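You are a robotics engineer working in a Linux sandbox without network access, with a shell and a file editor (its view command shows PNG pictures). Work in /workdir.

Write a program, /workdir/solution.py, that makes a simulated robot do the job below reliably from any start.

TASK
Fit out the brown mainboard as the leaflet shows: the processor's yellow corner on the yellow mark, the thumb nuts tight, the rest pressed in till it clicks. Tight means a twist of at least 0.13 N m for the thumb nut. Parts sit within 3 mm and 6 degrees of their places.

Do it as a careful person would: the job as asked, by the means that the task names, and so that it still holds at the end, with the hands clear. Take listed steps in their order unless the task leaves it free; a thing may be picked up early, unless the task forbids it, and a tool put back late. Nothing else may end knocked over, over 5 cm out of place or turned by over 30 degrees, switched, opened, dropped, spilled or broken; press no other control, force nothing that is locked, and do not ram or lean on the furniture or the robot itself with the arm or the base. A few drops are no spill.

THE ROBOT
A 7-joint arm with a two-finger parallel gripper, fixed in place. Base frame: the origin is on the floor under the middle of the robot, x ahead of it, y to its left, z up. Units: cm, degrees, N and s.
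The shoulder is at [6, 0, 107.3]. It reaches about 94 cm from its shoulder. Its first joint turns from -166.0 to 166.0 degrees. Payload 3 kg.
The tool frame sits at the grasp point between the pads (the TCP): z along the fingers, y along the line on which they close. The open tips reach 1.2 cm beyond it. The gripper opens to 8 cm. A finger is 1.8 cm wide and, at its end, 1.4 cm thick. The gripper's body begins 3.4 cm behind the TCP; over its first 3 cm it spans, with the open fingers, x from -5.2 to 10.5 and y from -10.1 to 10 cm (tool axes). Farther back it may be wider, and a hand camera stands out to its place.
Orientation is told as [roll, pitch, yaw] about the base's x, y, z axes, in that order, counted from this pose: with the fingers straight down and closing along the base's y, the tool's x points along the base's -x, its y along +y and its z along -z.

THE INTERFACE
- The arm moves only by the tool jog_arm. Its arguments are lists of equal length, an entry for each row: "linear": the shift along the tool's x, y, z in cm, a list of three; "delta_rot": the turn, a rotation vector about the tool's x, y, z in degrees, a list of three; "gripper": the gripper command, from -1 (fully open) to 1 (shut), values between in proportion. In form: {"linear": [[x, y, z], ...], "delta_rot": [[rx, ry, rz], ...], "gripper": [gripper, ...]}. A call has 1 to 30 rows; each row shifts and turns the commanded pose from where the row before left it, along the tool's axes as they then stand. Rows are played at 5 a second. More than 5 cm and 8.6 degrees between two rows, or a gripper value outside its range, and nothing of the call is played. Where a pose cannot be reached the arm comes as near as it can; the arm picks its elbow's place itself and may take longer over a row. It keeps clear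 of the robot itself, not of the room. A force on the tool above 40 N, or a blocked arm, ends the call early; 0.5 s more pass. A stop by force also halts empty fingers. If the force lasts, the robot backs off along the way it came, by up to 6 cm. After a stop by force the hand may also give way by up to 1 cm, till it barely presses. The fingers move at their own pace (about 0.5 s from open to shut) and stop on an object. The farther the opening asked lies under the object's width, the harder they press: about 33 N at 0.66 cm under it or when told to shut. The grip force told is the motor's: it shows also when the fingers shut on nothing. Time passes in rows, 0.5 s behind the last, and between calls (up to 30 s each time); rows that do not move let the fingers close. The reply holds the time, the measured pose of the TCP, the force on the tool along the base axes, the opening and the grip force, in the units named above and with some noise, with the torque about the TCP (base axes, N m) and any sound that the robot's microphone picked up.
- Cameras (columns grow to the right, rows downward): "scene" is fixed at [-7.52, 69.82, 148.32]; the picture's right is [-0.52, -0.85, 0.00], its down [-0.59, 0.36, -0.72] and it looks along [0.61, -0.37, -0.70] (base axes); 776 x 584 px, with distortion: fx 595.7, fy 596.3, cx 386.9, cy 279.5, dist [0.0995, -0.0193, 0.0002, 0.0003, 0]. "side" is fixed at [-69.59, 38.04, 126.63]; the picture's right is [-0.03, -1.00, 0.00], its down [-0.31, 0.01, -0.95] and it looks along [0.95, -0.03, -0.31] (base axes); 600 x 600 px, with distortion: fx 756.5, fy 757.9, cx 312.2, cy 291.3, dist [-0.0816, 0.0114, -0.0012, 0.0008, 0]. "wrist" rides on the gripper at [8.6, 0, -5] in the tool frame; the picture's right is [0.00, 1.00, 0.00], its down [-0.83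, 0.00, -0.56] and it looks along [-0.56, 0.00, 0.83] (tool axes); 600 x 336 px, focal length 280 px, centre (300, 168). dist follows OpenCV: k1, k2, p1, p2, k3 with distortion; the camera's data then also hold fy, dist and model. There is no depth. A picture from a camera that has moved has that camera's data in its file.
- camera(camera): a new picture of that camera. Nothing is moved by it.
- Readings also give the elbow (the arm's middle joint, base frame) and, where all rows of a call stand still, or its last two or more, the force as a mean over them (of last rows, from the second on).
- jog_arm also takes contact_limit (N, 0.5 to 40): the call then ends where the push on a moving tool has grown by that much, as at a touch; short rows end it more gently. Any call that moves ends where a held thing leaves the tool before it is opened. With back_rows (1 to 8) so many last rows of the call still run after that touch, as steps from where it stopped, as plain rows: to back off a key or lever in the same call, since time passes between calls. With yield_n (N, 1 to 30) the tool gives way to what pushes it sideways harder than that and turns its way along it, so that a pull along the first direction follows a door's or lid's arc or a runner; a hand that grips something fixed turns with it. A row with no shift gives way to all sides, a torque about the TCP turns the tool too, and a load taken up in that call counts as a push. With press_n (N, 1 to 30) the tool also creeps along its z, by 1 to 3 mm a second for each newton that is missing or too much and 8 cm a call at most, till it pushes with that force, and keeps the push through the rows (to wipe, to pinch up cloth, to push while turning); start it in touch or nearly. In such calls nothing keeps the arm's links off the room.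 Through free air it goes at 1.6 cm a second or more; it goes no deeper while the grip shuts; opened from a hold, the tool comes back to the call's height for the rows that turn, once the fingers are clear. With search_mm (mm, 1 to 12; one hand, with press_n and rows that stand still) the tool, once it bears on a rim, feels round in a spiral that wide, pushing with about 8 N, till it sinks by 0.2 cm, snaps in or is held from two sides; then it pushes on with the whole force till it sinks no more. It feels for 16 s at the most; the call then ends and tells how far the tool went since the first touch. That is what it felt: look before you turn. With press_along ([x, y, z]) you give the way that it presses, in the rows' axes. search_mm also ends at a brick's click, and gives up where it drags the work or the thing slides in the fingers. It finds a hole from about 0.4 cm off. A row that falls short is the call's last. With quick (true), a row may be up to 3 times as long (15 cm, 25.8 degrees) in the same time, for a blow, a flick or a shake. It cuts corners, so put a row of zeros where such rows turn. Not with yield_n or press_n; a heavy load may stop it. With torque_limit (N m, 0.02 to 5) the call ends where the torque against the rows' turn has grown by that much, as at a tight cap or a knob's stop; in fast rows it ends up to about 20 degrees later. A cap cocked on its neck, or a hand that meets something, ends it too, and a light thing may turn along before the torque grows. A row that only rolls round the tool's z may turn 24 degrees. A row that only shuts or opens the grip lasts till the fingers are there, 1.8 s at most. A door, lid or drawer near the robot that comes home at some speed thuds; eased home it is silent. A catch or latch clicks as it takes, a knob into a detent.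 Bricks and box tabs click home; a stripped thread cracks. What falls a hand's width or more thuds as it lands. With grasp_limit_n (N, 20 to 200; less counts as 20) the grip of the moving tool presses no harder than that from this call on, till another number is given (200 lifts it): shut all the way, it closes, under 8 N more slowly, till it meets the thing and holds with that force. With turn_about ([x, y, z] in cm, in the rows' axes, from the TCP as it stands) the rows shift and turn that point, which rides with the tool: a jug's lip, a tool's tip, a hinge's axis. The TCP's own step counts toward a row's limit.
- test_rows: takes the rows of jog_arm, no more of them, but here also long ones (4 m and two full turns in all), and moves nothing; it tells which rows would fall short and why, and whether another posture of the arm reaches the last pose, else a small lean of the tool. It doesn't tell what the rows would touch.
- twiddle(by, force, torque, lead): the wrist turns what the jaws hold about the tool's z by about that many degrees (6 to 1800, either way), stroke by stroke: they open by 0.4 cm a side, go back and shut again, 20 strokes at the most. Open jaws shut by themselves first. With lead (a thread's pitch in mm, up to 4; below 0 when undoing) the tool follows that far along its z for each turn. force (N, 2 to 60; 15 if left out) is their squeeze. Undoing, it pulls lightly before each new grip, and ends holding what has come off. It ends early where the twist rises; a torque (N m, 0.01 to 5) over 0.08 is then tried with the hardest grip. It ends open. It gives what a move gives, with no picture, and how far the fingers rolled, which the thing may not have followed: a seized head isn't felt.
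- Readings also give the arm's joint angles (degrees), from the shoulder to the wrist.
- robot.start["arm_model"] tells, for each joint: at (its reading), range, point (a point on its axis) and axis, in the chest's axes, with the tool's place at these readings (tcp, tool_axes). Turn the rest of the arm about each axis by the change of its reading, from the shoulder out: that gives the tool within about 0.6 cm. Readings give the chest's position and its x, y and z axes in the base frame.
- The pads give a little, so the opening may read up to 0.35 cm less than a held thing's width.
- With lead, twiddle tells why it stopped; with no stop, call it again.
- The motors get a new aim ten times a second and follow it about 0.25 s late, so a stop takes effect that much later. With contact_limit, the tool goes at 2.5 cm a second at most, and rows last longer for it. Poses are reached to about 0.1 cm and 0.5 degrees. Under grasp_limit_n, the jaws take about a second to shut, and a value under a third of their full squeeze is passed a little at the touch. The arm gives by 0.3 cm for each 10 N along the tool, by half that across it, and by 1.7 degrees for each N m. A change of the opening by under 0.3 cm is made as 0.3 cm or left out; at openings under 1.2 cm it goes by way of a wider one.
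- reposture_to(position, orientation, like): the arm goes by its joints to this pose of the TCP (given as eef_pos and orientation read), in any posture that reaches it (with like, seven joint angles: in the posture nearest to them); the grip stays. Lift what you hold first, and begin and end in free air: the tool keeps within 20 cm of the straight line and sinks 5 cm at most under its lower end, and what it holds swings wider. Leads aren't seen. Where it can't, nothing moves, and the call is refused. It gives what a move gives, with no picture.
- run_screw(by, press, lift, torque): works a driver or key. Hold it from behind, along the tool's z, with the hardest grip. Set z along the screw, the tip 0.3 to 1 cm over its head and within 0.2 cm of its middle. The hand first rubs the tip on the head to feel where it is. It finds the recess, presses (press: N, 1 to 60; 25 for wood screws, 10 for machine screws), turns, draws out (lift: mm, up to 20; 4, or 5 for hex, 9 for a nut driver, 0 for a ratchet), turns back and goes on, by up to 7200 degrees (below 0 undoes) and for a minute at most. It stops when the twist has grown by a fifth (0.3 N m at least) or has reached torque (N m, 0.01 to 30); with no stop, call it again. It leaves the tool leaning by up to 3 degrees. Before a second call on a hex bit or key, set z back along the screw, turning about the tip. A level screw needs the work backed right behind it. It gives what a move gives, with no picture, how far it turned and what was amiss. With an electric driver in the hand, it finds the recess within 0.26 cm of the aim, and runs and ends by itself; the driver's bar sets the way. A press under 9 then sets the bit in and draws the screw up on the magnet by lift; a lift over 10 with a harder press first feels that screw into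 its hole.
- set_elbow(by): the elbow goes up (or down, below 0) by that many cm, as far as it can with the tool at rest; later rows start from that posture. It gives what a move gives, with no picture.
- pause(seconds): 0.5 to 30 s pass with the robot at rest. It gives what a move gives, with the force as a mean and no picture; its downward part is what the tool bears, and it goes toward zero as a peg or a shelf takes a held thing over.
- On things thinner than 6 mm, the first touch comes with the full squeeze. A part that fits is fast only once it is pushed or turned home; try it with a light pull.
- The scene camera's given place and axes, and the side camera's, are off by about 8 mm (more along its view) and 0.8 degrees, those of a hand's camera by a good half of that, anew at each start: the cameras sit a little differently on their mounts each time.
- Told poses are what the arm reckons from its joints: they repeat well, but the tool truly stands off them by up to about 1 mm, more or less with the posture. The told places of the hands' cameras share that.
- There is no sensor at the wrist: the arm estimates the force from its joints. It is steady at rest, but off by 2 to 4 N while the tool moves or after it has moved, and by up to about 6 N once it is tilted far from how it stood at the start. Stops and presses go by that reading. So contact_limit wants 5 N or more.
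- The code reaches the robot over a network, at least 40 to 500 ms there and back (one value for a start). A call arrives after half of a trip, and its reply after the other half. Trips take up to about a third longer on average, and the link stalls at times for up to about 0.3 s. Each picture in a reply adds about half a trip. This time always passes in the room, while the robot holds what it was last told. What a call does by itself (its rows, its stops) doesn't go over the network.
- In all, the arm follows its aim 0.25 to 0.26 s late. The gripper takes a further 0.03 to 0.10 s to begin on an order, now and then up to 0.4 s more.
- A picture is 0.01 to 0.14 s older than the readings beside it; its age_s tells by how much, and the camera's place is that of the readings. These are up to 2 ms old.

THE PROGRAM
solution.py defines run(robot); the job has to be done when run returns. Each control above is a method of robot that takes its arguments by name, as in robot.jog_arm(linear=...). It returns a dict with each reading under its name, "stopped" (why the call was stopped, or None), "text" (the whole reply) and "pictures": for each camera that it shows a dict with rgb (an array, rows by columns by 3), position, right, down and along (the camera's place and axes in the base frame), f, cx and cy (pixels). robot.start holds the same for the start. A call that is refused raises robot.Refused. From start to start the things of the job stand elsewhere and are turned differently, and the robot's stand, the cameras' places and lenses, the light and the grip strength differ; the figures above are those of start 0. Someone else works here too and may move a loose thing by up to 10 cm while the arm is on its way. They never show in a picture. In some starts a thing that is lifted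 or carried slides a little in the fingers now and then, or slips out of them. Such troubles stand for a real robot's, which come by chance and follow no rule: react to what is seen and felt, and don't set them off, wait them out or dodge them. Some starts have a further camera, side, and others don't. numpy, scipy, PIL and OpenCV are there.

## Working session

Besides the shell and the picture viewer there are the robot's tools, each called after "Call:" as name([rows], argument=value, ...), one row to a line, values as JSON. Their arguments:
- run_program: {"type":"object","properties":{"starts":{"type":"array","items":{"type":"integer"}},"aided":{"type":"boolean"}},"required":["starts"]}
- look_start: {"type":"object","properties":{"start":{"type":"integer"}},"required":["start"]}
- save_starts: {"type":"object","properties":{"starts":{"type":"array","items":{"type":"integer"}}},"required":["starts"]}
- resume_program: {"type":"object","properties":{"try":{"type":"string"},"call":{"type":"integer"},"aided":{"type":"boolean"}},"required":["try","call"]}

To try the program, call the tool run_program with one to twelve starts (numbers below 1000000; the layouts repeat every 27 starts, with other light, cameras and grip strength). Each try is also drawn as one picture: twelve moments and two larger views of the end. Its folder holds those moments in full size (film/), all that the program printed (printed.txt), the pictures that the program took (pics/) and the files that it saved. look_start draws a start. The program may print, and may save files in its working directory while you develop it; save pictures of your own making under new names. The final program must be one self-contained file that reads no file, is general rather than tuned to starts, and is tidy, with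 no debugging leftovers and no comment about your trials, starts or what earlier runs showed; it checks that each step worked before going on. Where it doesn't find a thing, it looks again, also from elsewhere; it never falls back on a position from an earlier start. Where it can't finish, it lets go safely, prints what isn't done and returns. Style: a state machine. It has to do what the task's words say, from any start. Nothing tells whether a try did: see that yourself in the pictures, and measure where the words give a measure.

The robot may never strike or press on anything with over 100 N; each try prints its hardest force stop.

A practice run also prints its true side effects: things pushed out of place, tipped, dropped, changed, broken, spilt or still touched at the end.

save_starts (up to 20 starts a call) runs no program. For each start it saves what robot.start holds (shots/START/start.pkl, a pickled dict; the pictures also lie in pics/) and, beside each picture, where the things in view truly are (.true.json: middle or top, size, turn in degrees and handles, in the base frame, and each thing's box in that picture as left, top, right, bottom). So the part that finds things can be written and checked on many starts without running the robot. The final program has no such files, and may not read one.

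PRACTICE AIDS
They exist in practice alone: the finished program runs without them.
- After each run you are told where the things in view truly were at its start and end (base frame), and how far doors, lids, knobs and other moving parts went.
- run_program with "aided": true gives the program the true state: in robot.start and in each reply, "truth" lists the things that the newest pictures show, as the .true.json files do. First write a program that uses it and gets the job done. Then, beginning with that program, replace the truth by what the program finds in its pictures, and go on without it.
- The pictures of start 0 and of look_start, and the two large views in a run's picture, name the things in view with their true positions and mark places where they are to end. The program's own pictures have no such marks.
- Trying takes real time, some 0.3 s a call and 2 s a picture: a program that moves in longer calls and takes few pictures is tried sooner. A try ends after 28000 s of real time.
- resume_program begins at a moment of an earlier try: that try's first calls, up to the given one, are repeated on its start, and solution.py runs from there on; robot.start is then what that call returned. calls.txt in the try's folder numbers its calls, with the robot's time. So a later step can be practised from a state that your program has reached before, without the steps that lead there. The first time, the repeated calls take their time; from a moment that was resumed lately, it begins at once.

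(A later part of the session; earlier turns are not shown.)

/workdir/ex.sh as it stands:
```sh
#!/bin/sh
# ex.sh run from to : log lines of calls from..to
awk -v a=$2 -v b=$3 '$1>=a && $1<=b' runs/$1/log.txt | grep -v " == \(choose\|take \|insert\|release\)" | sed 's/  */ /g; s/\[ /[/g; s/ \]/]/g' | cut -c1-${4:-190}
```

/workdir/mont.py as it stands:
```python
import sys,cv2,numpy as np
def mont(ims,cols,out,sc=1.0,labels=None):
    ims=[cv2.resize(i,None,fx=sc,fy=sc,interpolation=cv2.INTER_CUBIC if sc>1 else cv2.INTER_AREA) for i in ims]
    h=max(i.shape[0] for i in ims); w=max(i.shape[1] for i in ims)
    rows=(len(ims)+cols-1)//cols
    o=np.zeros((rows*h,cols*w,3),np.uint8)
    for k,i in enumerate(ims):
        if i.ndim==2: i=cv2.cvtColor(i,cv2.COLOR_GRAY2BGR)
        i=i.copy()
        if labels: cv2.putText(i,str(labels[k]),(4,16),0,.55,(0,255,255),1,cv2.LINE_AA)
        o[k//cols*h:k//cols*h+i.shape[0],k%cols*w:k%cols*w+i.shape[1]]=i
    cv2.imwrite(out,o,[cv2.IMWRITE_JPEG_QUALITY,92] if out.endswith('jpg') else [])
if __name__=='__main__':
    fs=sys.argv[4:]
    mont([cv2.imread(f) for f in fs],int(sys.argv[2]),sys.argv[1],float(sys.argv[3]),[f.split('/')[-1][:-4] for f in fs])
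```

```bash
cd /workdir && sh ex.sh 034_start71 129 244 230; for r in runs/034_start*; do echo $r; grep -A14 "== approach coin" $r/log.txt | grep "hover\|shut\|in hand\|lowered\|pushed" | cut -c1-170 | sed 's/  */ /g'; done | head -70
```

```text
129 t286 plan coin cell cost 6.5 skew (0, 0) w 0.3 at [0.79 0. -1.47] lean 52 yaw -89 -> seat [-4.4 -7.8 1.] lean 7 yaw -90
129 t286 == approach coin cell
132 t302 #32 hover [sup 0.84 col 0.45 m 1.27 flat at [-22.9 -10.4 -0.6] up [0. 0. 1.]] d [0.04 -0.31 0.]r[-0. 0. -0.6]
132 t302 hover2 [sup 0.78 col 0.74 m 1.70 flat at [-22.9 -10.1 -0.6] up [0. 0. 1.]] d [-0.01 -0.01 0.01]r[0. -0. -0.8]
137 t311 shut 0.26 0.32 [2.25 4.11 -1.9] [0. 0.18 -0.05]r[-0.4 -0.1 -0.5]
137 t311 == lift coin cell
138 t314 lifted [-0.02 -0.17 0.05]r[0.3 0.1 0.2] [1.27 0.71 -4.8] 0.24
138 t314 == carry coin cell
140 t317 #33 in hand [sup 0.99 n 19 at [-4.67 -7.8 2.14]] d [-0.3 0.01 -1.33]r[-0. 8.9 0.] 1 0.00 0.24
140 t317 == carry coin cell
142 t319 #34 in hand [sup 0.91 n 15 at [-3.79 -7.78 3.34]] d [0.62 0.04 -0.1]r[0.1 0. 0.] 1 0.57 0.24
142 t319 == carry coin cell
144 t321 #35 in hand [sup 0.95 n 11 at [-3.8 -7.77 3.31]] d [0.58 0.01 -0.12]r[0. 0. 0.] 1 0.57 0.24
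144 t321 == carry coin cell
146 t323 #36 in hand [sup 1.00 n 6 at [-3.94 -7.76 3.35]] d [0.46 0.02 -0.12]r[0.1 -9. -0.1] 1 0.42 0.24
146 t323 #37 board [sup 0.84 n 548 at [0.09 0.05 -0.05]] d [0.09 0.05 -0.05]r[0. -0. 0.] 0.84 0.84
151 t331 lowered [0. -0.02 0.3]r[-0.2 -0.1 0.1] [1.84 -2.12 0.7] False
164 t346 pushed [-0.18 -0.27 1.44]r[-0.7 -0.1 0.2] [-1.11 -2.54 28.1] False
170 t352 #38 board [sup 0.86 n 590 at [0.09 0.02 -0.03]] d [0.09 0.02 -0.03]r[0. -0. -0.] 0.86 0.88
170 t352 #39 sits [sup 0.87 n 38 at [-4.36 -7.82 0.99]] d [-0.04 -0.03 -0.03]r[1.1 -0. 1.2]
170 t352 == press coin cell
170 t352 == search coin cell
176 t364 #40 sight [sup 0.55 col 0.73 m 1.43 flat at [-22.9 -9.9 -0.6] up [0. -0. 1.]] coin cell
180 t373 #41 sight [sup 0.52 col 0.79 m 1.56 flat at [-22.9 -10.1 -0.6] up [-0. -0. 1.]] coin cell
180 t373 plan coin cell cost 6.6 skew (0, 0) w 0.3 at [0.79 0. -1.47] lean 53 yaw -89 -> seat [-4.4 -7.8 1.] lean 7 yaw -90
180 t373 == approach coin cell
182 t389 #42 hover [sup 0.90 col 0.46 m 1.33 flat at [-22.9 -10.1 -0.6] up [-0. 0. 1.]] d [0. -0.02 -0.]r[0. -0. -0.9]
182 t389 hover2 [sup 0.68 col 0.80 m 1.74 flat at [-22.9 -10.1 -0.7] up [-0. -0. 1.]] d [-0. -0.02 -0.02]r[0. -0. -0.9]
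186 t398 shut 0.00 0.32 [1.34 0.36 0.6] [-0.03 -0. 0.]r[0.2 -0.1 0.4]
187 t399 missed [-0.03 -0. 0.]r[0.2 -0.1 0.4] [1.13 0.85 0.5]
188 t400 == search coin cell
194 t414 #43 sight [sup 0.65 col 0.75 m 1.61 flat at [-23. -10. -0.6] up [-0. -0. 1.]] coin cell
198 t423 #44 sight [sup 0.66 col 0.78 m 1.72 flat at [-23. -10. -0.6] up [0. -0. 1.]] coin cell
198 t423 plan coin cell cost 9.2 skew (-5, 0) w 0.3 at [-0.66 0. -1.63] lean 30 yaw -94 -> seat [-4.4 -7.8 1.] lean 30 yaw -90
198 t423 == approach coin cell
200 t441 #45 hover [sup 0.90 col 0.50 m 1.36 flat at [-23. -10.1 -0.6] up [0. -0. 1.]] d [-0.05 -0.05 -0.]r[-0. 0. -0.8]
200 t441 hover2 [sup 0.70 col 0.79 m 1.77 flat at [-23. -10.1 -0.6] up [0. -0. 1.]] d [-0.02 -0.04 -0.01]r[-0. -0. -0.7]
204 t450 shut 0.00 0.32 [0.63 2.05 -0.5] [0.01 -0.01 0.01]r[-0.3 0. -0.1]
205 t452 missed [0.01 -0.01 0.01]r[-0.3 0. -0.1] [0.7 2.12 -0.5]
206 t453 == search coin cell
212 t466 #46 sight [sup 0.68 col 0.74 m 1.64 flat at [-23. -10. -0.6] up [-0. 0. 1.]] coin cell
216 t474 #47 sight [sup 0.63 col 0.78 m 1.69 flat at [-23. -9.9 -0.6] up [-0. 0. 1.]] coin cell
216 t474 plan coin cell cost 8.1 skew (-5, 0) w 0.3 at [-0.66 0. -1.6] lean 23 yaw 85 -> seat [-4.4 -7.8 1.] lean 23 yaw 90
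216 t474 == approach coin cell
218 t489 #48 hover [sup 0.28 col 0.40 m 0.69 flat UNSURE at [-23. -9.9 -0.6] up [-0. -0. 1.]] d [-0. 0.05 0.]r[-0. 0. -0.2]
218 t489 hover2 [sup 0.56 col 0.77 m 1.63 flat at [-23. -9.9 -0.6] up [-0. -0. 1.]] d [0.01 0.02 -0.]r[-0. -0. 0.7]
222 t498 shut 0.00 0.32 [-0.21 -1.06 -0.6] [0.09 -0.03 0.04]r[-0. -0. -0.1]
223 t499 missed [0.09 -0.03 0.04]r[-0. -0. -0.1] [0. -1.27 -0.6]
224 t500 == search coin cell
231 t517 #49 sight [sup 0.69 col 0.76 m 1.65 flat at [-23. -10.1 -0.6] up [0. 0. 1.]] coin cell
235 t526 #50 sight [sup 0.68 col 0.78 m 1.73 flat at [-23. -10.3 -0.6] up [0. -0. 1.]] coin cell
235 t526 plan coin cell cost 6.4 skew (0, 0) w 0.3 at [-0.44 0. -1.69] lean 22 yaw -95 -> seat [-4.4 -7.8 1.] lean 22 yaw -90
235 t526 == approach coin cell
237 t542 #51 hover [sup 0.78 col 0.52 m 1.26 flat at [-22.8 -10.4 -0.6] up [0. -0. 1.]] d [0.12 -0.08 0.]r[-0. 0. 5.2]
237 t542 hover2 [sup 0.69 col 0.79 m 1.76 flat at [-23. -10.4 -0.6] up [0. -0. 1.]] d [-0.02 -0.08 -0.02]r[-0. -0. 5.3]
242 t552 shut 0.00 0.32 [1.13 -0.28 1.3] [0.05 -0.02 0.02]r[0.1 -0.1 0.1]
243 t554 missed [0.05 -0.02 0.02]r[0.1 -0.1 0.1] [1.34 -0.07 1.2]
244 t555 == give_up coin cell
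runs/034_start54
185 t404 #40 hover [sup 0.85 col 0.40 m 1.24 flat at [-23. -10. -0.6] up [ 0. -0. 1.]] d [-0.06 -0.01 0. ]r[-0. -0. 0.1]
185 t404 hover2 [sup 0.78 col 0.71 m 1.67 flat at [-22.9 -10. -0.6] up [0. 0. 1.]] d [-0.03 -0. 0.02]r[-0. -0. -0.2]
189 t414 shut 0.20 0.32 [-2.55 2.12 -0.8 ] [ 0.02 0.07 -0.08]r[ 0.3 0.2 -0.1]
192 t420 #41 in hand [sup 0.77 n 10 at [-4.46 -7.75 3.43]] d [-0.03 0.04 0.01]r[-0. -0. 0.] 0 0.77 0.20
197 t427 lowered [-0.18 -0.02 -0.18]r[ 0.3 0.2 -0.2] [-1.2 -0.78 0.5 ] False
200 t430 pushed [ 0.1 -0.02 0.1 ]r[0.2 0.1 0. ] [ 0.64 -0.64 7. ] True
runs/034_start55
120 t273 #31 hover [sup 0.75 col 0.47 m 1.21 flat at [-23. -10. -0.6] up [0. 0. 1.]] d [-0.02 -0.05 0. ]r[ 0. 0. -1.7]
120 t273 hover2 [sup 0.76 col 0.74 m 1.68 flat at [-22.9 -10. -0.6] up [0. 0. 1.]] d [ 0.01 -0.04 0. ]r[ 0. -0. -2.1]
124 t282 shut 0.23 0.32 [-0.99 -1.13 0.8 ] [ 0.02 0. -0.1 ]r[ 0.1 0. -0.1]
127 t287 #32 in hand [sup 1.00 n 13 at [-4.45 -7.88 3.47]] d [-0.02 0.01 0.01]r[ 0. -0. -0.] 0 1.00 0.23
132 t295 lowered [ 0.01 0.05 -0.35]r[ 0.1 -0. -0.3] [-0.42 -0.57 0.9 ] False
135 t298 pushed [0.01 0.01 0.09]r[-0.2 -0.1 -0.3] [1.34 1.34 3.6 ] True
runs/034_start58
107 t224 #30 hover [sup 0.80 col 0.44 m 1.23 flat at [-23.1 -9.9 -0.6] up [ 0. -0. 1.]] d [-0.17 0.04 0. ]r[-0. -0. 0.5]
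107 t224 hover2 [sup 0.67 col 0.70 m 1.56 flat at [-22.9 -9.9 -0.6] up [ 0. -0. 1.]] d [-0.01 0.03 0.01]r[-0. 0. 1.]
112 t232 shut 0.21 0.32 [-1.2 -0.78 0.4 ] [ 0.01 -0.02 0.04]r[ 0. 0.1 -0.1]
115 t238 #31 in hand [sup 0.89 n 15 at [-4.35 -7.9 3.32]] d [ 0.04 0. -0.01]r[ 0. 0. -0.] 0 0.89 0.21
119 t243 lowered [-0.6 0.03 -0.57]r[ 0.2 0.4 -0.4] [-0.57 -1.7 -0.6 ] False
126 t250 pushed [ 0.12 -0.04 0.14]r[ 0.2 0.2 -0.3] [ 1.06 -0.07 2.5 ] True
runs/034_start62
94 t190 #27 hover [sup 0.77 col 0.42 m 1.18 flat at [-23. -10.1 -0.6] up [ 0. -0. 1.]] d [-0.05 -0.05 0. ]r[-0. -0. -2.2]
94 t190 hover2 [sup 0.79 col 0.73 m 1.71 flat at [-23. -10.1 -0.6] up [ 0. -0. 1.]] d [-0.03 -0.04 0. ]r[-0. -0. -2.7]
99 t199 shut 0.18 0.32 [-0.98 -2.13 0.7 ] [ 0.03 -0.05 0.01]r[ 0.3 -0.1 -0. ]
102 t204 #28 in hand [sup 0.96 n 15 at [-4.45 -7.87 3.38]] d [ 0.03 -0.01 -0.01]r[ 0. 0. -0.] 0 0.96 0.18
107 t210 lowered [-0.37 -0.01 -0.4 ]r[-0.3 -0. -0.1] [ 0.35 -0.35 4.5 ] False
110 t213 pushed [ 0.09 -0.03 0.06]r[-0.3 -0. -0.1] [-1.06 -0.36 6.3 ] True
runs/034_start63
95 t187 #27 hover [sup 0.83 col 0.46 m 1.27 flat at [-23.1 -10. -0.6] up [ 0. -0. 1.]] d [-0.06 0.02 0. ]r[ 0. -0. 1.6]
95 t187 hover2 [sup 0.78 col 0.73 m 1.67 flat at [-23.1 -10. -0.6] up [-0. -0. 1.]] d [-0.05 0.02 0.01]r[-0. 0. 1.9]
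99 t195 shut 0.19 0.32 [-0.64 0.21 0.7 ] [ 0.03 -0.06 -0.02]r[ 0.3 -0. 0. ]
102 t200 #28 in hand [sup 0.89 n 12 at [-4.31 -7.77 3.46]] d [ 0.03 -0.02 -0.01]r[-0. 0. -0.] 0 0.89 0.19
107 t207 lowered [-0.1 -0.06 -0.13]r[-0. 0.2 0.1] [ 0.07 -0.92 -2.4 ] False
111 t210 pushed [ 0.02 -0.02 -0.04]r[-0.1 0.2 0.1] [ 0.21 -1.63 3.3 ] True
runs/034_start64
114 t262 #30 hover [sup 0.84 col 0.40 m 1.23 flat at [-23. -9.7 -0.6] up [ 0. -0. 1.]] d [-0.12 0.02 -0. ]r[-0. -0. -0.7]
114 t262 hover2 [sup 0.75 col 0.70 m 1.62 flat at [-22.9 -10. -0.6] up [ 0. -0. 1.]] d [-0.04 -0.32 0. ]r[-0. -0. -0.8]
118 t270 shut 0.20 0.32 [ 0. -3.54 0.4 ] [-0.02 0.25 -0.01]r[0.1 0.3 0. ]
121 t276 #31 in hand [sup 0.81 n 10 at [-4.32 -7.91 3.42]] d [ 0.06 -0. -0.01]r[-0. 0. -0.] 0 0.81 0.20
126 t284 lowered [-0.28 -0.01 -0.18]r[ 0.1 -0. -0.1] [ 1.06 -0.78 -2.2 ] True
126 t284 pushed [-0.28 -0.01 -0.18]r[ 0.1 -0. -0.1] [ 1.06 -0.78 -2.2 ] True
runs/034_start70
102 t208 #28 hover [sup 0.88 col 0.46 m 1.32 flat at [-23. -10.1 -0.6] up [ 0. -0. 1.]] d [-0.1 0.01 0. ]r[ 0. -0. 0.5]
102 t208 hover2 [sup 0.80 col 0.74 m 1.71 flat at [-23. -10.1 -0.6] up [-0. -0. 1.]] d [-0.13 0.01 -0.01]r[-0. 0. 0.4]
106 t215 shut 0.20 0.32 [-0.36 1.06 1.4 ] [-0.01 -0. -0.04]r[ 0.1 0.1 -0.3]
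109 t221 #29 in hand [sup 1.00 n 12 at [-4.93 -7.89 3.16]] d [-0.43 -0. -0.28]r[ 0. 0.1 -0. ] 1 0.78 0.20
111 t222 #30 in hand [sup 1.00 n 12 at [-4.41 -7.73 3.44]] d [-0.04 -0.01 0. ]r[ 0. -0. -0.] 0 1.00 0.20
116 t229 lowered [ 0.26 -0.04 -0.03]r[ 0.1 -0.2 -0.2] [-0.64 0.49 2.7 ] False
120 t233 pushed [ 0.54 -0.02 0.09]r[-0. -0.1 -0.2] [-2.05 0.49 4.5 ] True
runs/034_start71
132 t302 #32 hover [sup 0.84 col 0.45 m 1.27 flat at [-22.9 -10.4 -0.6] up [0. 0. 1.]] d [ 0.04 -0.31 0. ]r[-0. 0. -0.6]
132 t302 hover2 [sup 0.78 col 0.74 m 1.70 flat at [-22.9 -10.1 -0.6] up [0. 0. 1.]] d [-0.01 -0.01 0.01]r[ 0. -0. -0.8]
137 t311 shut 0.26 0.32 [ 2.25 4.11 -1.9 ] [ 0. 0.18 -0.05]r[-0.4 -0.1 -0.5]
140 t317 #33 in hand [sup 0.99 n 19 at [-4.67 -7.8 2.14]] d [-0.3 0.01 -1.33]r[-0. 8.9 0. ] 1 0.00 0.24
142 t319 #34 in hand [sup 0.91 n 15 at [-3.79 -7.78 3.34]] d [ 0.62 0.04 -0.1 ]r[0.1 0. 0. ] 1 0.57 0.24
144 t321 #35 in hand [sup 0.95 n 11 at [-3.8 -7.77 3.31]] d [ 0.58 0.01 -0.12]r[0. 0. 0.] 1 0.57 0.24
146 t323 #36 in hand [sup 1.00 n 6 at [-3.94 -7.76 3.35]] d [ 0.46 0.02 -0.12]r[ 0.1 -9. -0.1] 1 0.42 0.24
182 t389 #42 hover [sup 0.90 col 0.46 m 1.33 flat at [-22.9 -10.1 -0.6] up [-0. 0. 1.]] d [ 0. -0.02 -0. ]r[ 0. -0. -0.9]
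182 t389 hover2 [sup 0.68 col 0.80 m 1.74 flat at [-22.9 -10.1 -0.7] up [-0. -0. 1.]] d [-0. -0.02 -0.02]r[ 0. -0. -0.9]
186 t398 shut 0.00 0.32 [1.34 0.36 0.6 ] [-0.03 -0. 0. ]r[ 0.2 -0.1 0.4]
200 t441 #45 hover [sup 0.90 col 0.50 m 1.36 flat at [-23. -10.1 -0.6] up [ 0. -0. 1.]] d [-0.05 -0.05 -0. ]r[-0. 0. -0.8]
200 t441 hover2 [sup 0.70 col 0.79 m 1.77 flat at [-23. -10.1 -0.6] up [ 0. -0. 1.]] d [-0.02 -0.04 -0.01]r[-0. -0. -0.7]
204 t450 shut 0.00 0.32 [ 0.63 2.05 -0.5 ] [ 0.01 -0.01 0.01]r[-0.3 0. -0.1]
218 t489 #48 hover [sup 0.28 col 0.40 m 0.69 flat UNSURE at [-23. -9.9 -0.6] up [-0. -0. 1.]] d [-0. 0.05 0. ]r[-0. 0. -0.2]
218 t489 hover2 [sup 0.56 col 0.77 m 1.63 flat at [-23. -9.9 -0.6] up [-0. -0. 1.]] d [ 0.01 0.02 -0. ]r[-0. -0. 0.7]
222 t498 shut 0.00 0.32 [-0.21 -1.06 -0.6 ] [ 0.09 -0.03 0.04]r[-0. -0. -0.1]
237 t542 #51 hover [sup 0.78 col 0.52 m 1.26 flat at [-22.8 -10.4 -0.6] up [ 0. -0. 1.]] d [ 0.12 -0.08 0. ]r[-0. 0. 5.2]
237 t542 hover2 [sup 0.69 col 0.79 m 1.76 flat at [-23. -10.4 -0.6] up [ 0. -0. 1.]] d [-0.02 -0.08 -0.02]r[-0. -0. 5.3]
242 t552 shut 0.00 0.32 [ 1.13 -0.28 1.3 ] [ 0.05 -0.02 0.02]r[ 0.1 -0.1 0.1]
```

```bash
cd /workdir && rm -f view/m.jpg; python mont.py view/m.jpg 4 0.8 runs/034_start71/o032.jpg runs/034_start71/o033.jpg runs/034_start71/o034.jpg runs/034_start71/o036.jpg runs/034_start71/o039.jpg runs/034_start71/o041.jpg runs/034_start71/o042.jpg runs/034_start71/o044.jpg runs/034_start55/o031.jpg runs/034_start55/o032.jpg runs/034_start70/o029.jpg runs/034_start62/o028.jpg; ls runs/034_start71/pics | sed -n '1,200p' | tr '\n' ' ' | cut -c1-900
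```

```text
000_scene.json 000_scene.png 000_side.json 000_side.png 000_wrist.json 000_wrist.png 001_scene.json 001_scene.png 004_wrist.json 004_wrist.png 006_wrist.json 006_wrist.png 009_wrist.json 009_wrist.png 012_wrist.json 012_wrist.png 014_wrist.json 014_wrist.png 017_wrist.json 017_wrist.png 019_wrist.json 019_wrist.png 022_wrist.json 022_wrist.png 024_wrist.json 024_wrist.png 027_wrist.json 027_wrist.png 029_wrist.json 029_wrist.png 032_wrist.json 032_wrist.png 034_wrist.json 034_wrist.png 037_wrist.json 037_wrist.png 046_wrist.json 046_wrist.png 059_wrist.json 059_wrist.png 062_wrist.json 062_wrist.png 071_wrist.json 071_wrist.png 089_wrist.json 089_wrist.png 092_wrist.json 092_wrist.png 095_wrist.json 095_wrist.png 103_wrist.json 103_wrist.png 111_wrist.json 111_wrist.png 114_wrist.json 114_wrist.png 123_wrist.json 123_wrist.png 130_wrist.json 130_wrist.png 133_wrist.json 133_wrist.png 141
```

View /workdir/view/m.jpg

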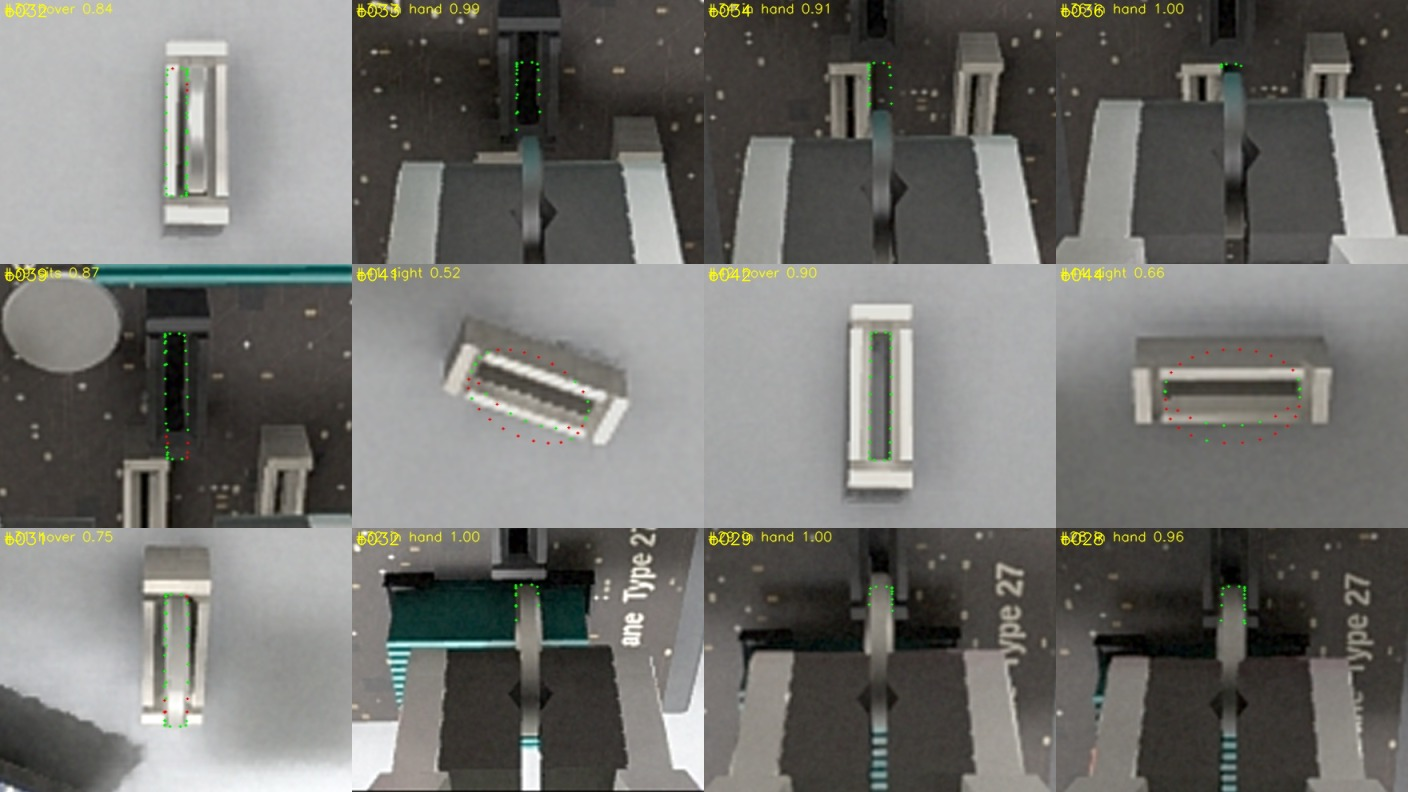

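```bash
cd /workdir && for s in 54 64 79; do echo "--- $s"; grep -n "processor" runs/034_start$s/log.txt | head -3 >/dev/null; a=$(grep "plan processor" runs/034_start$s/log.txt | head -1 | cut -d' ' -f1); b=$(grep "plan square\|plan narrow" runs/034_start$s/log.txt | head -1 | cut -d' ' -f1); sh ex.sh 034_start$s $a $b 175 | grep -v "== \(approach\|lift\|carry\)\|hover2\| board "; done
```

```text
--- 54
27 t60 #1 sight [sup 0.96 col 0.40 m 2.02 flat at [34.1 -4.4 -0.9] up [-0. -0. 1.]] orange fan
27 t60 #2 sight [sup 0.97 col 0.44 m 2.24 flat at [29. 13.3 0.2] up [0. -0. 1.]] memory stick
27 t60 #3 sight [sup 0.95 col 0.44 m 2.03 flat at [29. 9.3 0.2] up [0. -0. 1.]] memory stick
27 t60 #4 sight [sup 0.97 col 0.75 m 2.21 flat at [-26.2 12.9 -1.] up [-0. 0. 1.]] blue drive
27 t60 #5 sight [sup 0.91 col 0.86 m 2.37 flat at [20.1 2.3 0.] up [0. 0. 1.]] finned cooler
27 t60 #6 sight [sup 0.84 col 0.62 m 2.13 flat at [-31.6 -0.2 -0.9] up [0. -0. 1.]] square heat sink
27 t60 #7 sight [sup 0.88 col 0.69 m 1.94 flat at [-42.5 3. -2.3] up [-1. 0. 0.]] narrow heat sink
27 t60 #8 sight [sup 0.85 col 0.32 m 2.02 flat at [-20.3 0.8 1.8] up [0. -0. 1.]] graphics card
27 t60 #9 sight [sup 0.82 col 0.48 m 2.10 flat at [-35.7 -8.5 -0.8] up [-1. 0. -0.]] network card
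27 t60 #10 sight [sup 0.64 col 0.48 m 1.85 flat at [17.9 -9.5 -0.6] up [-0. -0. 1.]] processor
27 t60 #11 sight [sup 0.91 col 0.71 m 1.86 flat at [32.4 3.5 0.3] up [0. -0. 1.]] thumb nut
27 t60 #12 sight [sup 0.95 col 0.72 m 1.85 flat at [37.1 -10. 0.3] up [0. 0. 1.]] thumb nut
27 t60 #13 sight [sup 0.87 col 0.63 m 1.76 flat at [31.6 -14.3 0.3] up [0. 0. 1.]] thumb nut
27 t60 #14 sight [sup 0.74 col 0.37 m 1.48 flat at [23.3 -13.4 0.3] up [0. -0. 1.]] thumb nut
27 t60 #15 sight [sup 0.75 col 0.70 m 1.61 flat at [-22.9 -10. -0.6] up [0. 0. 1.]] coin cell
27 t60 plan processor cost 0.6 skew (0, 0) w 3.8 at [0. 0. 0.95] lean 0 yaw 0 -> seat [5. 2.2 0.5] lean 0 yaw 0
29 t94 #16 hover [sup 0.94 col 0.42 m 1.89 flat at [18. -9.5 -0.6] up [-0. -0. 1.]] d [0.08 -0.04 0.02]r[-0.1 -0. -0.1]
33 t103 shut 3.63 3.76 [-0.28 -0.57 0.6] [0. 0. 0.01]r[-0.2 -0.2 -0.1]
34 t106 !! stopped in row 10: the held thing left the tool; the commanded pose is now the measured one
34 t106 lifted [-0.05 -0.06 -0.01]r[0. 0. 0.] [0.71 0. 0.8] 0.00
34 t106 == dropped processor
34 t106 == search processor
41 t122 #17 sight [sup 0.78 col 0.57 m 2.11 flat at [18. -9.5 -0.6] up [0. 0. 1.]] processor
45 t131 #18 sight [sup 0.85 col 0.59 m 2.29 flat at [18. -9.5 -0.6] up [0. 0. 1.]] processor
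45 t131 plan processor cost 0.6 skew (0, 0) w 3.8 at [0. 0. 0.95] lean 0 yaw -0 -> seat [5. 2.2 0.5] lean 0 yaw 0
47 t136 #19 hover [sup 0.91 col 0.42 m 1.87 flat at [18. -9.5 -0.6] up [0. 0. 1.]] d [-0.01 0.01 0.02]r[-0. -0. 0.2]
51 t147 shut 3.63 3.76 [-0.42 -0.85 -0.8] [-0. 0.03 -0.01]r[0.1 0.2 -0.1]
52 t150 lifted [-0.01 -0.03 -0.02]r[-0. -0. -0.] [-0.78 -0.64 0.2] 3.63
54 t153 == dropped processor
54 t153 == search processor
61 t169 #20 sight [sup 0.82 col 0.61 m 2.07 flat at [5. 2.2 0.4] up [-0. -0. 1.]] processor
65 t178 #21 sight [sup 0.85 col 0.63 m 2.32 flat at [5. 2.2 0.5] up [-0. -0. 1.]] processor
65 t178 plan processor cost 0.8 skew (0, 0) w 3.8 at [0. 0. 0.95] lean 0 yaw 0 -> seat [5. 2.2 0.5] lean 0 yaw 0
67 t183 #22 hover [sup 0.82 col 0.58 m 1.93 flat at [5. 2.2 0.5] up [-0. -0. 1.]] d [-0.02 0.01 0.04]r[-0. 0. -0.2]
71 t193 shut 4.59 3.76 [-0.71 -1.27 0.6] [0.02 -0. 0.03]r[-0.2 -0. 0.1]
72 t194 missed [0.02 0.01 0.03]r[-0.2 -0. 0.1] [-0.78 -1.2 0.5]
73 t196 == search processor
80 t211 #23 sight [sup 0.86 col 0.62 m 2.24 flat at [5. 2.2 0.5] up [-0. -0. 1.]] processor
84 t220 #24 sight [sup 0.88 col 0.63 m 2.36 flat at [5. 2.2 0.5] up [-0. 0. 1.]] processor
84 t220 plan processor cost 1.0 skew (0, 0) w 4.5 at [-0. 0. 0.95] lean 1 yaw 90 -> seat [5. 2.2 0.5] lean 0 yaw 90
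86 t228 #25 hover [sup 0.77 col 0.49 m 1.79 flat at [5. 2.2 0.5] up [-0. 0. 1.]] d [-0.01 0.02 -0.]r[0. 0. -0.]
90 t238 shut 4.39 4.52 [-1.7 -0.99 -0.2] [0.05 -0.01 -0.06]r[-0.3 -0.2 0.4]
91 t240 lifted [-0.01 -0.06 0.01]r[-0. 0. 0.] [-1.41 -1.84 0.] 4.39
93 t242 #26 in hand [sup 0.73 n 183 at [4.98 2.13 2.33]] d [-0.02 -0.02 0.03]r[-0.1 -0.1 -0.2] 0 0.73 4.39
98 t249 lowered [0.03 0.01 -0.05]r[0.1 -0.2 -0.] [-2.12 -0.85 5.9] False
98 t249 pushed [0.03 0.01 -0.05]r[0.1 -0.2 -0.] [-2.12 -0.85 5.9] False
103 t254 #29 sits [sup 0.77 n 190 at [4.99 2.18 0.48]] d [-0.04 -0.03 0.02]r[-0.1 0.3 -0.1]
103 t254 plan square heat sink cost 2.2 skew (0, 0) w 3.8 at [0. 1.18 1.13] lean 0 yaw 92 -> seat [-8.8 -7.2 0.8] lean 0 yaw 0
--- 64
27 t61 #1 sight [sup 0.98 col 0.45 m 2.09 flat at [31.7 -2.7 -0.9] up [-0. 0. 1.]] orange fan
27 t61 #2 sight [sup 0.91 col 0.47 m 2.22 flat at [29. 13.3 0.2] up [0. 0. 1.]] memory stick
27 t61 #3 sight [sup 0.96 col 0.48 m 2.18 flat at [29. 9.3 0.2] up [0. -0. 1.]] memory stick
27 t61 #4 sight [sup 0.88 col 0.66 m 2.20 flat at [-30.6 2. -1.] up [-0. 0. 1.]] blue drive
27 t61 #5 sight [sup 0.89 col 0.87 m 2.35 flat at [21.5 0. 0.] up [-0. 0. 1.]] finned cooler
27 t61 #6 sight [sup 0.90 col 0.89 m 2.25 flat at [-31.7 -9.7 -0.9] up [0. -0. 1.]] square heat sink
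27 t61 #7 sight [sup 0.69 col 0.82 m 1.95 flat at [-29.1 -4.1 -0.6] up [-0. 0. 1.]] narrow heat sink
27 t61 #8 sight [sup 0.89 col 0.33 m 2.09 flat at [-20.3 0.8 1.8] up [0. 0. 1.]] graphics card
27 t61 #9 sight [sup 0.79 col 0.21 m 1.72 flat at [-39.1 -4. -0.8] up [-1. 0. 0.]] network card
27 t61 #10 sight [sup 0.54 col 0.56 m 1.78 flat at [17.9 -9.5 -0.6] up [-0. -0. 1.]] processor
27 t61 #11 sight [sup 0.81 col 0.84 m 1.81 flat at [19.5 15.4 0.3] up [-0. 0. 1.]] thumb nut
27 t61 #12 sight [sup 0.69 col 0.92 m 1.77 flat at [23.8 15.9 0.3] up [-0. 0. 1.]] thumb nut
27 t61 #13 sight [sup 0.86 col 0.73 m 1.78 flat at [18.3 9.4 0.3] up [0. -0. 1.]] thumb nut
27 t61 #14 sight [sup 0.88 col 0.69 m 1.77 flat at [37.5 4.2 0.3] up [0. 0. 1.]] thumb nut
27 t61 #15 sight [sup 0.72 col 0.67 m 1.54 flat at [-22.9 -9.7 -0.6] up [0. 0. 1.]] coin cell
27 t61 plan processor cost 1.3 skew (0, 0) w 3.8 at [0. 0.28 0.96] lean 0 yaw 0 -> seat [5. 2.2 0.5] lean 0 yaw 0
29 t95 #16 hover [sup 0.91 col 0.41 m 1.85 flat at [18. -9.5 -0.6] up [-0. -0. 1.]] d [0.09 0.06 0.03]r[-0.2 0. -0.2]
33 t105 shut 3.63 3.76 [0.71 -1.27 -1.3] [-0.03 0.02 0.08]r[-0.5 -0.2 -0.2]
34 t108 !! stopped in row 10: the held thing left the tool; the commanded pose is now the measured one
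34 t108 lifted [0.07 0.02 -0.14]r[-0. -0. 0.1] [0.49 -0.92 -0.9] 0.00
34 t108 == dropped processor
34 t108 == search processor
41 t124 #17 sight [sup 0.78 col 0.58 m 2.12 flat at [18. -9.5 -0.6] up [-0. -0. 1.]] processor
45 t133 #18 sight [sup 0.80 col 0.61 m 2.25 flat at [18. -9.5 -0.6] up [-0. -0. 1.]] processor
45 t133 plan processor cost 1.2 skew (0, 0) w 3.8 at [0. 0.28 0.96] lean 0 yaw 0 -> seat [5. 2.2 0.5] lean 0 yaw 0
47 t139 #19 hover [sup 0.84 col 0.40 m 1.75 flat at [18. -9.6 -0.6] up [-0. -0. 1.]] d [0.01 -0. 0.01]r[-0. 0. -0.1]
51 t150 shut 3.63 3.76 [0.85 0. -0.2] [-0.07 0.03 -0.04]r[0.2 0.2 -0.3]
52 t153 lifted [-0.06 0.02 0.01]r[-0. -0. 0.] [0.14 -0.28 -1.2] 3.63
54 t155 #20 in hand [sup 0.70 n 165 at [5.11 2.14 2.39]] d [-0. -0.01 0.03]r[0. 0.1 0.] 0 0.70 3.63
59 t163 lowered [-0.04 0.02 0.03]r[0.2 0.3 -0.2] [-0.42 0.28 -0.6] False
60 t164 pushed [-0.04 0.05 0.02]r[0.2 0.3 -0.2] [0.85 -1.13 5.2] False
62 t167 !! stopped in row 2: the held thing left the tool; the commanded pose is now the measured one
63 t167 #23 sits [sup 0.78 n 186 at [4.99 2.22 0.54]] d [-0.02 0. 0.08]r[-0.3 0.2 -0.]
63 t167 plan square heat sink cost 1.1 skew (0, 0) w 3.8 at [-0. 0. 0.77] lean 0 yaw 167 -> seat [-8.8 -7.2 0.8] lean 0 yaw 90
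--- 79
27 t59 #1 sight [sup 0.91 col 0.45 m 2.01 flat at [33.3 1.9 -0.9] up [-0. -0. 1.]] orange fan
27 t59 #2 sight [sup 0.94 col 0.52 m 2.21 flat at [29. 13.4 0.2] up [0. 0. 1.]] memory stick
27 t59 #3 sight [sup 0.95 col 0.49 m 2.09 flat at [29. 9.4 0.2] up [0. -0. 1.]] memory stick
27 t59 #4 sight [sup 0.93 col 0.71 m 2.25 flat at [-28.3 9.5 -1.] up [0. 0. 1.]] blue drive
27 t59 #5 sight [sup 0.90 col 0.88 m 2.35 flat at [21.6 0.1 0.1] up [0. 0. 1.]] finned cooler
27 t59 #6 sight [sup 0.82 col 0.85 m 2.17 flat at [-28.8 -0.2 -0.9] up [0. -0. 1.]] square heat sink
27 t59 #7 sight [sup 0.82 col 0.80 m 2.11 flat at [-34.6 -11.3 -0.6] up [0. 0. 1.]] narrow heat sink
27 t59 #8 sight [sup 0.83 col 0.31 m 1.98 flat at [-20.3 0.8 1.8] up [0. 0. 1.]] graphics card
27 t59 #9 sight [sup 0.71 col 0.37 m 1.78 flat at [-40. 0.5 -0.8] up [-1. 0. 0.]] network card
27 t59 #10 sight [sup 0.64 col 0.50 m 1.95 flat at [18. -9.4 -0.6] up [-0. -0. 1.]] processor
27 t59 #11 sight [sup 0.81 col 0.79 m 1.80 flat at [33.5 -11.3 0.3] up [0. -0. 1.]] thumb nut
27 t59 #12 sight [sup 0.88 col 0.67 m 1.75 flat at [39.8 2.8 0.3] up [-0. 0. 1.]] thumb nut
27 t59 #13 sight [sup 0.78 col 0.78 m 1.78 flat at [23.1 -12.1 0.3] up [0. -0. 1.]] thumb nut
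27 t59 #14 sight [sup 0.90 col 0.65 m 1.73 flat at [15.6 11.5 0.3] up [0. 0. 1.]] thumb nut
27 t59 #15 sight [sup 0.75 col 0.62 m 1.56 flat at [-23.1 -10.1 -0.6] up [-0. -0. 1.]] coin cell
27 t59 plan processor cost 0.6 skew (0, 0) w 3.8 at [0. 0. 0.95] lean 0 yaw -0 -> seat [5. 2.2 0.5] lean 0 yaw 0
29 t93 #16 hover [sup 0.89 col 0.38 m 1.87 flat at [18. -9.5 -0.6] up [-0. -0. 1.]] d [0.05 -0.03 -0.01]r[-0.2 -0. 0.2]
34 t102 shut 3.19 3.76 [-2.12 -0.43 -0.4] [0.03 0.02 -0.02]r[0.2 -0.1 -0.2]
35 t104 missed [0.03 0.02 -0.02]r[0.2 -0.1 -0.2] [-2.12 -0.43 -1.]
36 t105 == search processor
43 t120 #17 sight [sup 0.70 col 0.53 m 2.04 flat at [18. -9.5 -0.6] up [0. -0. 1.]] processor
47 t128 #18 sight [sup 0.75 col 0.55 m 2.21 flat at [18. -9.4 -0.5] up [0. -0. 1.]] processor
47 t128 plan processor cost 0.8 skew (0, 0) w 4.5 at [-0. 0. 0.95] lean 0 yaw 90 -> seat [5. 2.2 0.5] lean 0 yaw 90
49 t136 #19 hover [sup 0.71 col 0.43 m 1.71 flat at [18. -9.4 -0.6] up [0. -0. 1.]] d [-0.01 0.01 -0.03]r[0. 0. -0.]
53 t146 shut 3.78 4.52 [-1.84 -0.15 2.] [-0.01 -0.03 -0.02]r[-0.2 -0.2 0.]
54 t147 missed [-0.01 -0.03 -0.02]r[-0.2 -0.2 0.] [-1.63 -0.22 2.1]
55 t148 == search processor
61 t158 #20 sight [sup 0.72 col 0.53 m 2.07 flat at [18. -9.4 -0.5] up [0. -0. 1.]] processor
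65 t167 #21 sight [sup 0.73 col 0.55 m 2.19 flat at [18. -9.4 -0.5] up [0. 0. 1.]] processor
65 t167 plan processor cost 1.2 skew (0, 0) w 4.5 at [-0. 0. 0.95] lean 0 yaw -90 -> seat [5. 2.2 0.5] lean 0 yaw -90
67 t175 #22 hover [sup 0.88 col 0.59 m 1.97 flat at [18. -9.4 -0.5] up [0. 0. 1.]] d [-0. 0.01 -0.03]r[0. -0. -0.2]
71 t184 shut 4.09 4.52 [-0.56 -0.85 3.1] [-0.06 -0.03 -0.09]r[0.3 -0.1 -0.3]
72 t187 lifted [-0.02 0.08 0.01]r[0. -0. 0.] [-1.98 0.13 -0.7] 4.09
74 t190 #23 in hand [sup 0.53 n 170 at [5.15 2.3 2.39]] d [0.19 0.1 0.09]r[0. 0. -0.1] 0 0.53 4.09
79 t196 lowered [0.08 0.02 0.12]r[0.4 -0.1 -0.1] [-2.47 -0.51 2.4] False
82 t200 pushed [0.1 0.07 0.]r[0.3 -0.4 -0.1] [2.26 0.43 6.2] False
86 t204 #26 sits [sup 0.87 n 189 at [4.97 2.19 0.5]] d [0.03 -0.03 0.03]r[0.4 0.7 -0.1]
86 t204 plan square heat sink cost 2.5 skew (0, 0) w 3.8 at [0. 0. 1.61] lean 0 yaw -63 -> seat [-8.8 -7.2 0.8] lean 0 yaw 0
```

```bash
cd /workdir && for r in runs/034_start*; do echo "$r: $(tail -1 $r/printed.txt | cut -c1-150)"; grep -B1 "!! stopped" $r/log.txt | grep -v "^--" | cut -c1-150 | sed 's/  */ /g' | head -8; done
```

```text
runs/034_start54: real 2665 setbacks [('processor', 3), ('thumb nut', 1), ('thumb nut', 1), ('memory stick', 1), ('memory stick', 1)]
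33 t103 == lift processor
34 t106 !! stopped in row 10: the held thing left the tool; the commanded pose is now the measured one
267 t544 == tighten thumb nut
282 t628 !! stopped: the twist at the wrist rose to the torque asked for
292 t645 == carry thumb nut
293 t648 !! stopped in row 10: the held thing left the tool; the commanded pose is now the measured one
324 t705 == tighten thumb nut
339 t788 !! stopped: the twist at the wrist rose to the torque asked for
runs/034_start55: real 2351 setbacks [('narrow heat sink', 1)]
201 t415 == tighten thumb nut
216 t498 !! stopped: the twist at the wrist rose to the torque asked for
240 t534 == tighten thumb nut
255 t619 !! stopped: the twist at the wrist rose to the torque asked for
277 t654 == tighten thumb nut
292 t736 !! stopped: the twist at the wrist rose to the torque asked for
315 t772 == tighten thumb nut
330 t858 !! stopped: the twist at the wrist rose to the torque asked for
runs/034_start58: real 2148 setbacks [('narrow heat sink', 1)]
37 t104 == insert processor
42 t111 !! stopped in row 4: the force on the tool passed its limit at 40 N (the readings are from after the stop); the commanded pose is now the mea
62 t145 lowered [ 0.05 -0.02 -0.09]r[0.1 0.1 0.1] [-0.14 -0.57 -0.5 ] False
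67 t150 !! stopped in row 2: the force on the tool passed its limit at 40 N (the readings are from after the stop); the commanded pose is now the mea
191 t353 == tighten thumb nut
206 t435 !! stopped: the twist at the wrist rose to the torque asked for
228 t466 == tighten thumb nut
243 t547 !! stopped: the twist at the wrist rose to the torque asked for
runs/034_start62: real 1961 setbacks []
43 t110 == release processor
44 t112 !! stopped in row 2: the force on the tool passed its limit at 40 N (the readings are from after the stop); the commanded pose is now the mea
175 t311 == tighten thumb nut
191 t390 !! stopped: the twist at the wrist rose to the torque asked for
213 t420 == tighten thumb nut
228 t499 !! stopped: the twist at the wrist rose to the torque asked for
251 t530 == tighten thumb nut
266 t610 !! stopped: the twist at the wrist rose to the torque asked for
runs/034_start63: real 2030 setbacks []
179 t315 == tighten thumb nut
194 t394 !! stopped: the twist at the wrist rose to the torque asked for
217 t425 == tighten thumb nut
232 t504 !! stopped: the twist at the wrist rose to the torque asked for
255 t535 == tighten thumb nut
270 t616 !! stopped: the twist at the wrist rose to the torque asked for
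291 t646 == tighten thumb nut
306 t723 !! stopped: the twist at the wrist rose to the torque asked for
runs/034_start64: real 2313 setbacks [('processor', 1)]
33 t105 == lift processor
34 t108 !! stopped in row 10: the held thing left the tool; the commanded pose is now the measured one
60 t164 == release processor
62 t167 !! stopped in row 2: the held thing left the tool; the commanded pose is now the measured one
202 t418 == tighten thumb nut
217 t503 !! stopped: the twist at the wrist rose to the torque asked for
239 t538 == tighten thumb nut
254 t622 !! stopped: the twist at the wrist rose to the torque asked for
runs/034_start70: real 2016 setbacks [('coin cell', 1), ('thumb nut', 1)]
185 t335 == tighten thumb nut
200 t413 !! stopped: the twist at the wrist rose to the torque asked for
222 t442 == tighten thumb nut
237 t521 !! stopped: the twist at the wrist rose to the torque asked for
260 t553 == tighten thumb nut
275 t633 !! stopped: the twist at the wrist rose to the torque asked for
298 t665 == tighten thumb nut
313 t745 !! stopped: the twist at the wrist rose to the torque asked for
runs/034_start71: real 1052 setbacks [('coin cell', 8)]
runs/034_start74: real 2639 setbacks [('blue drive', 1), ('network card', 1)]
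63 t163 lowered [ 0. -0.02 0.11]r[0.1 0.1 0.2] [ 0.71 -2.68 3. ] False
71 t174 !! stopped in row 2: the force on the tool passed its limit at 40 N (the readings are from after the stop); the commanded pose is now the mea
73 t176 !! stopped in row 2: the force on the tool passed its limit at 40 N (the readings are from after the stop); the commanded pose is now the mea
76 t180 !! stopped in row 2: the force on the tool passed its limit at 40 N (the readings are from after the stop); the commanded pose is now the mea
78 t183 !! stopped in row 2: the force on the tool passed its limit at 40 N (the readings are from after the stop); the commanded pose is now the mea
154 t326 == lift blue drive
155 t328 !! stopped in row 5: the held thing left the tool; the commanded pose is now the measured one
180 t390 lowered [-0.04 0.02 0.04]r[ 0. -0.1 0.3] [ 1.42 -1.41 4. ] False
runs/034_start77: real 2140 setbacks [('graphics card', 8)]
180 t340 == tighten thumb nut
195 t422 !! stopped: the twist at the wrist rose to the torque asked for
222 t473 == tighten thumb nut
237 t554 !! stopped: the twist at the wrist rose to the torque asked for
259 t587 == tighten thumb nut
274 t668 !! stopped: the twist at the wrist rose to the torque asked for
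295 t700 == tighten thumb nut
310 t779 !! stopped: the twist at the wrist rose to the torque asked for
runs/034_start78: real 2616 setbacks [('coin cell', 1), ('thumb nut', 1), ('graphics card', 3), ('network card', 1)]
198 t366 == carry thumb nut
199 t369 !! stopped in row 10: the held thing left the tool; the commanded pose is now the measured one
229 t420 == tighten thumb nut
244 t499 !! stopped: the twist at the wrist rose to the torque asked for
266 t530 == tighten thumb nut
281 t611 !! stopped: the twist at the wrist rose to the torque asked for
303 t642 == tighten thumb nut
318 t721 !! stopped: the twist at the wrist rose to the torque asked for
runs/034_start79: real 2282 setbacks [('processor', 2), ('square heat sink', 1)]
94 t222 == carry square heat sink
95 t223 !! stopped in row 4: the held thing left the tool; the commanded pose is now the measured one
246 t475 == tighten thumb nut
261 t558 !! stopped: the twist at the wrist rose to the torque asked for
283 t589 == tighten thumb nut
298 t671 !! stopped: the twist at the wrist rose to the torque asked for
320 t702 == tighten thumb nut
335 t784 !! stopped: the twist at the wrist rose to the torque asked for
```

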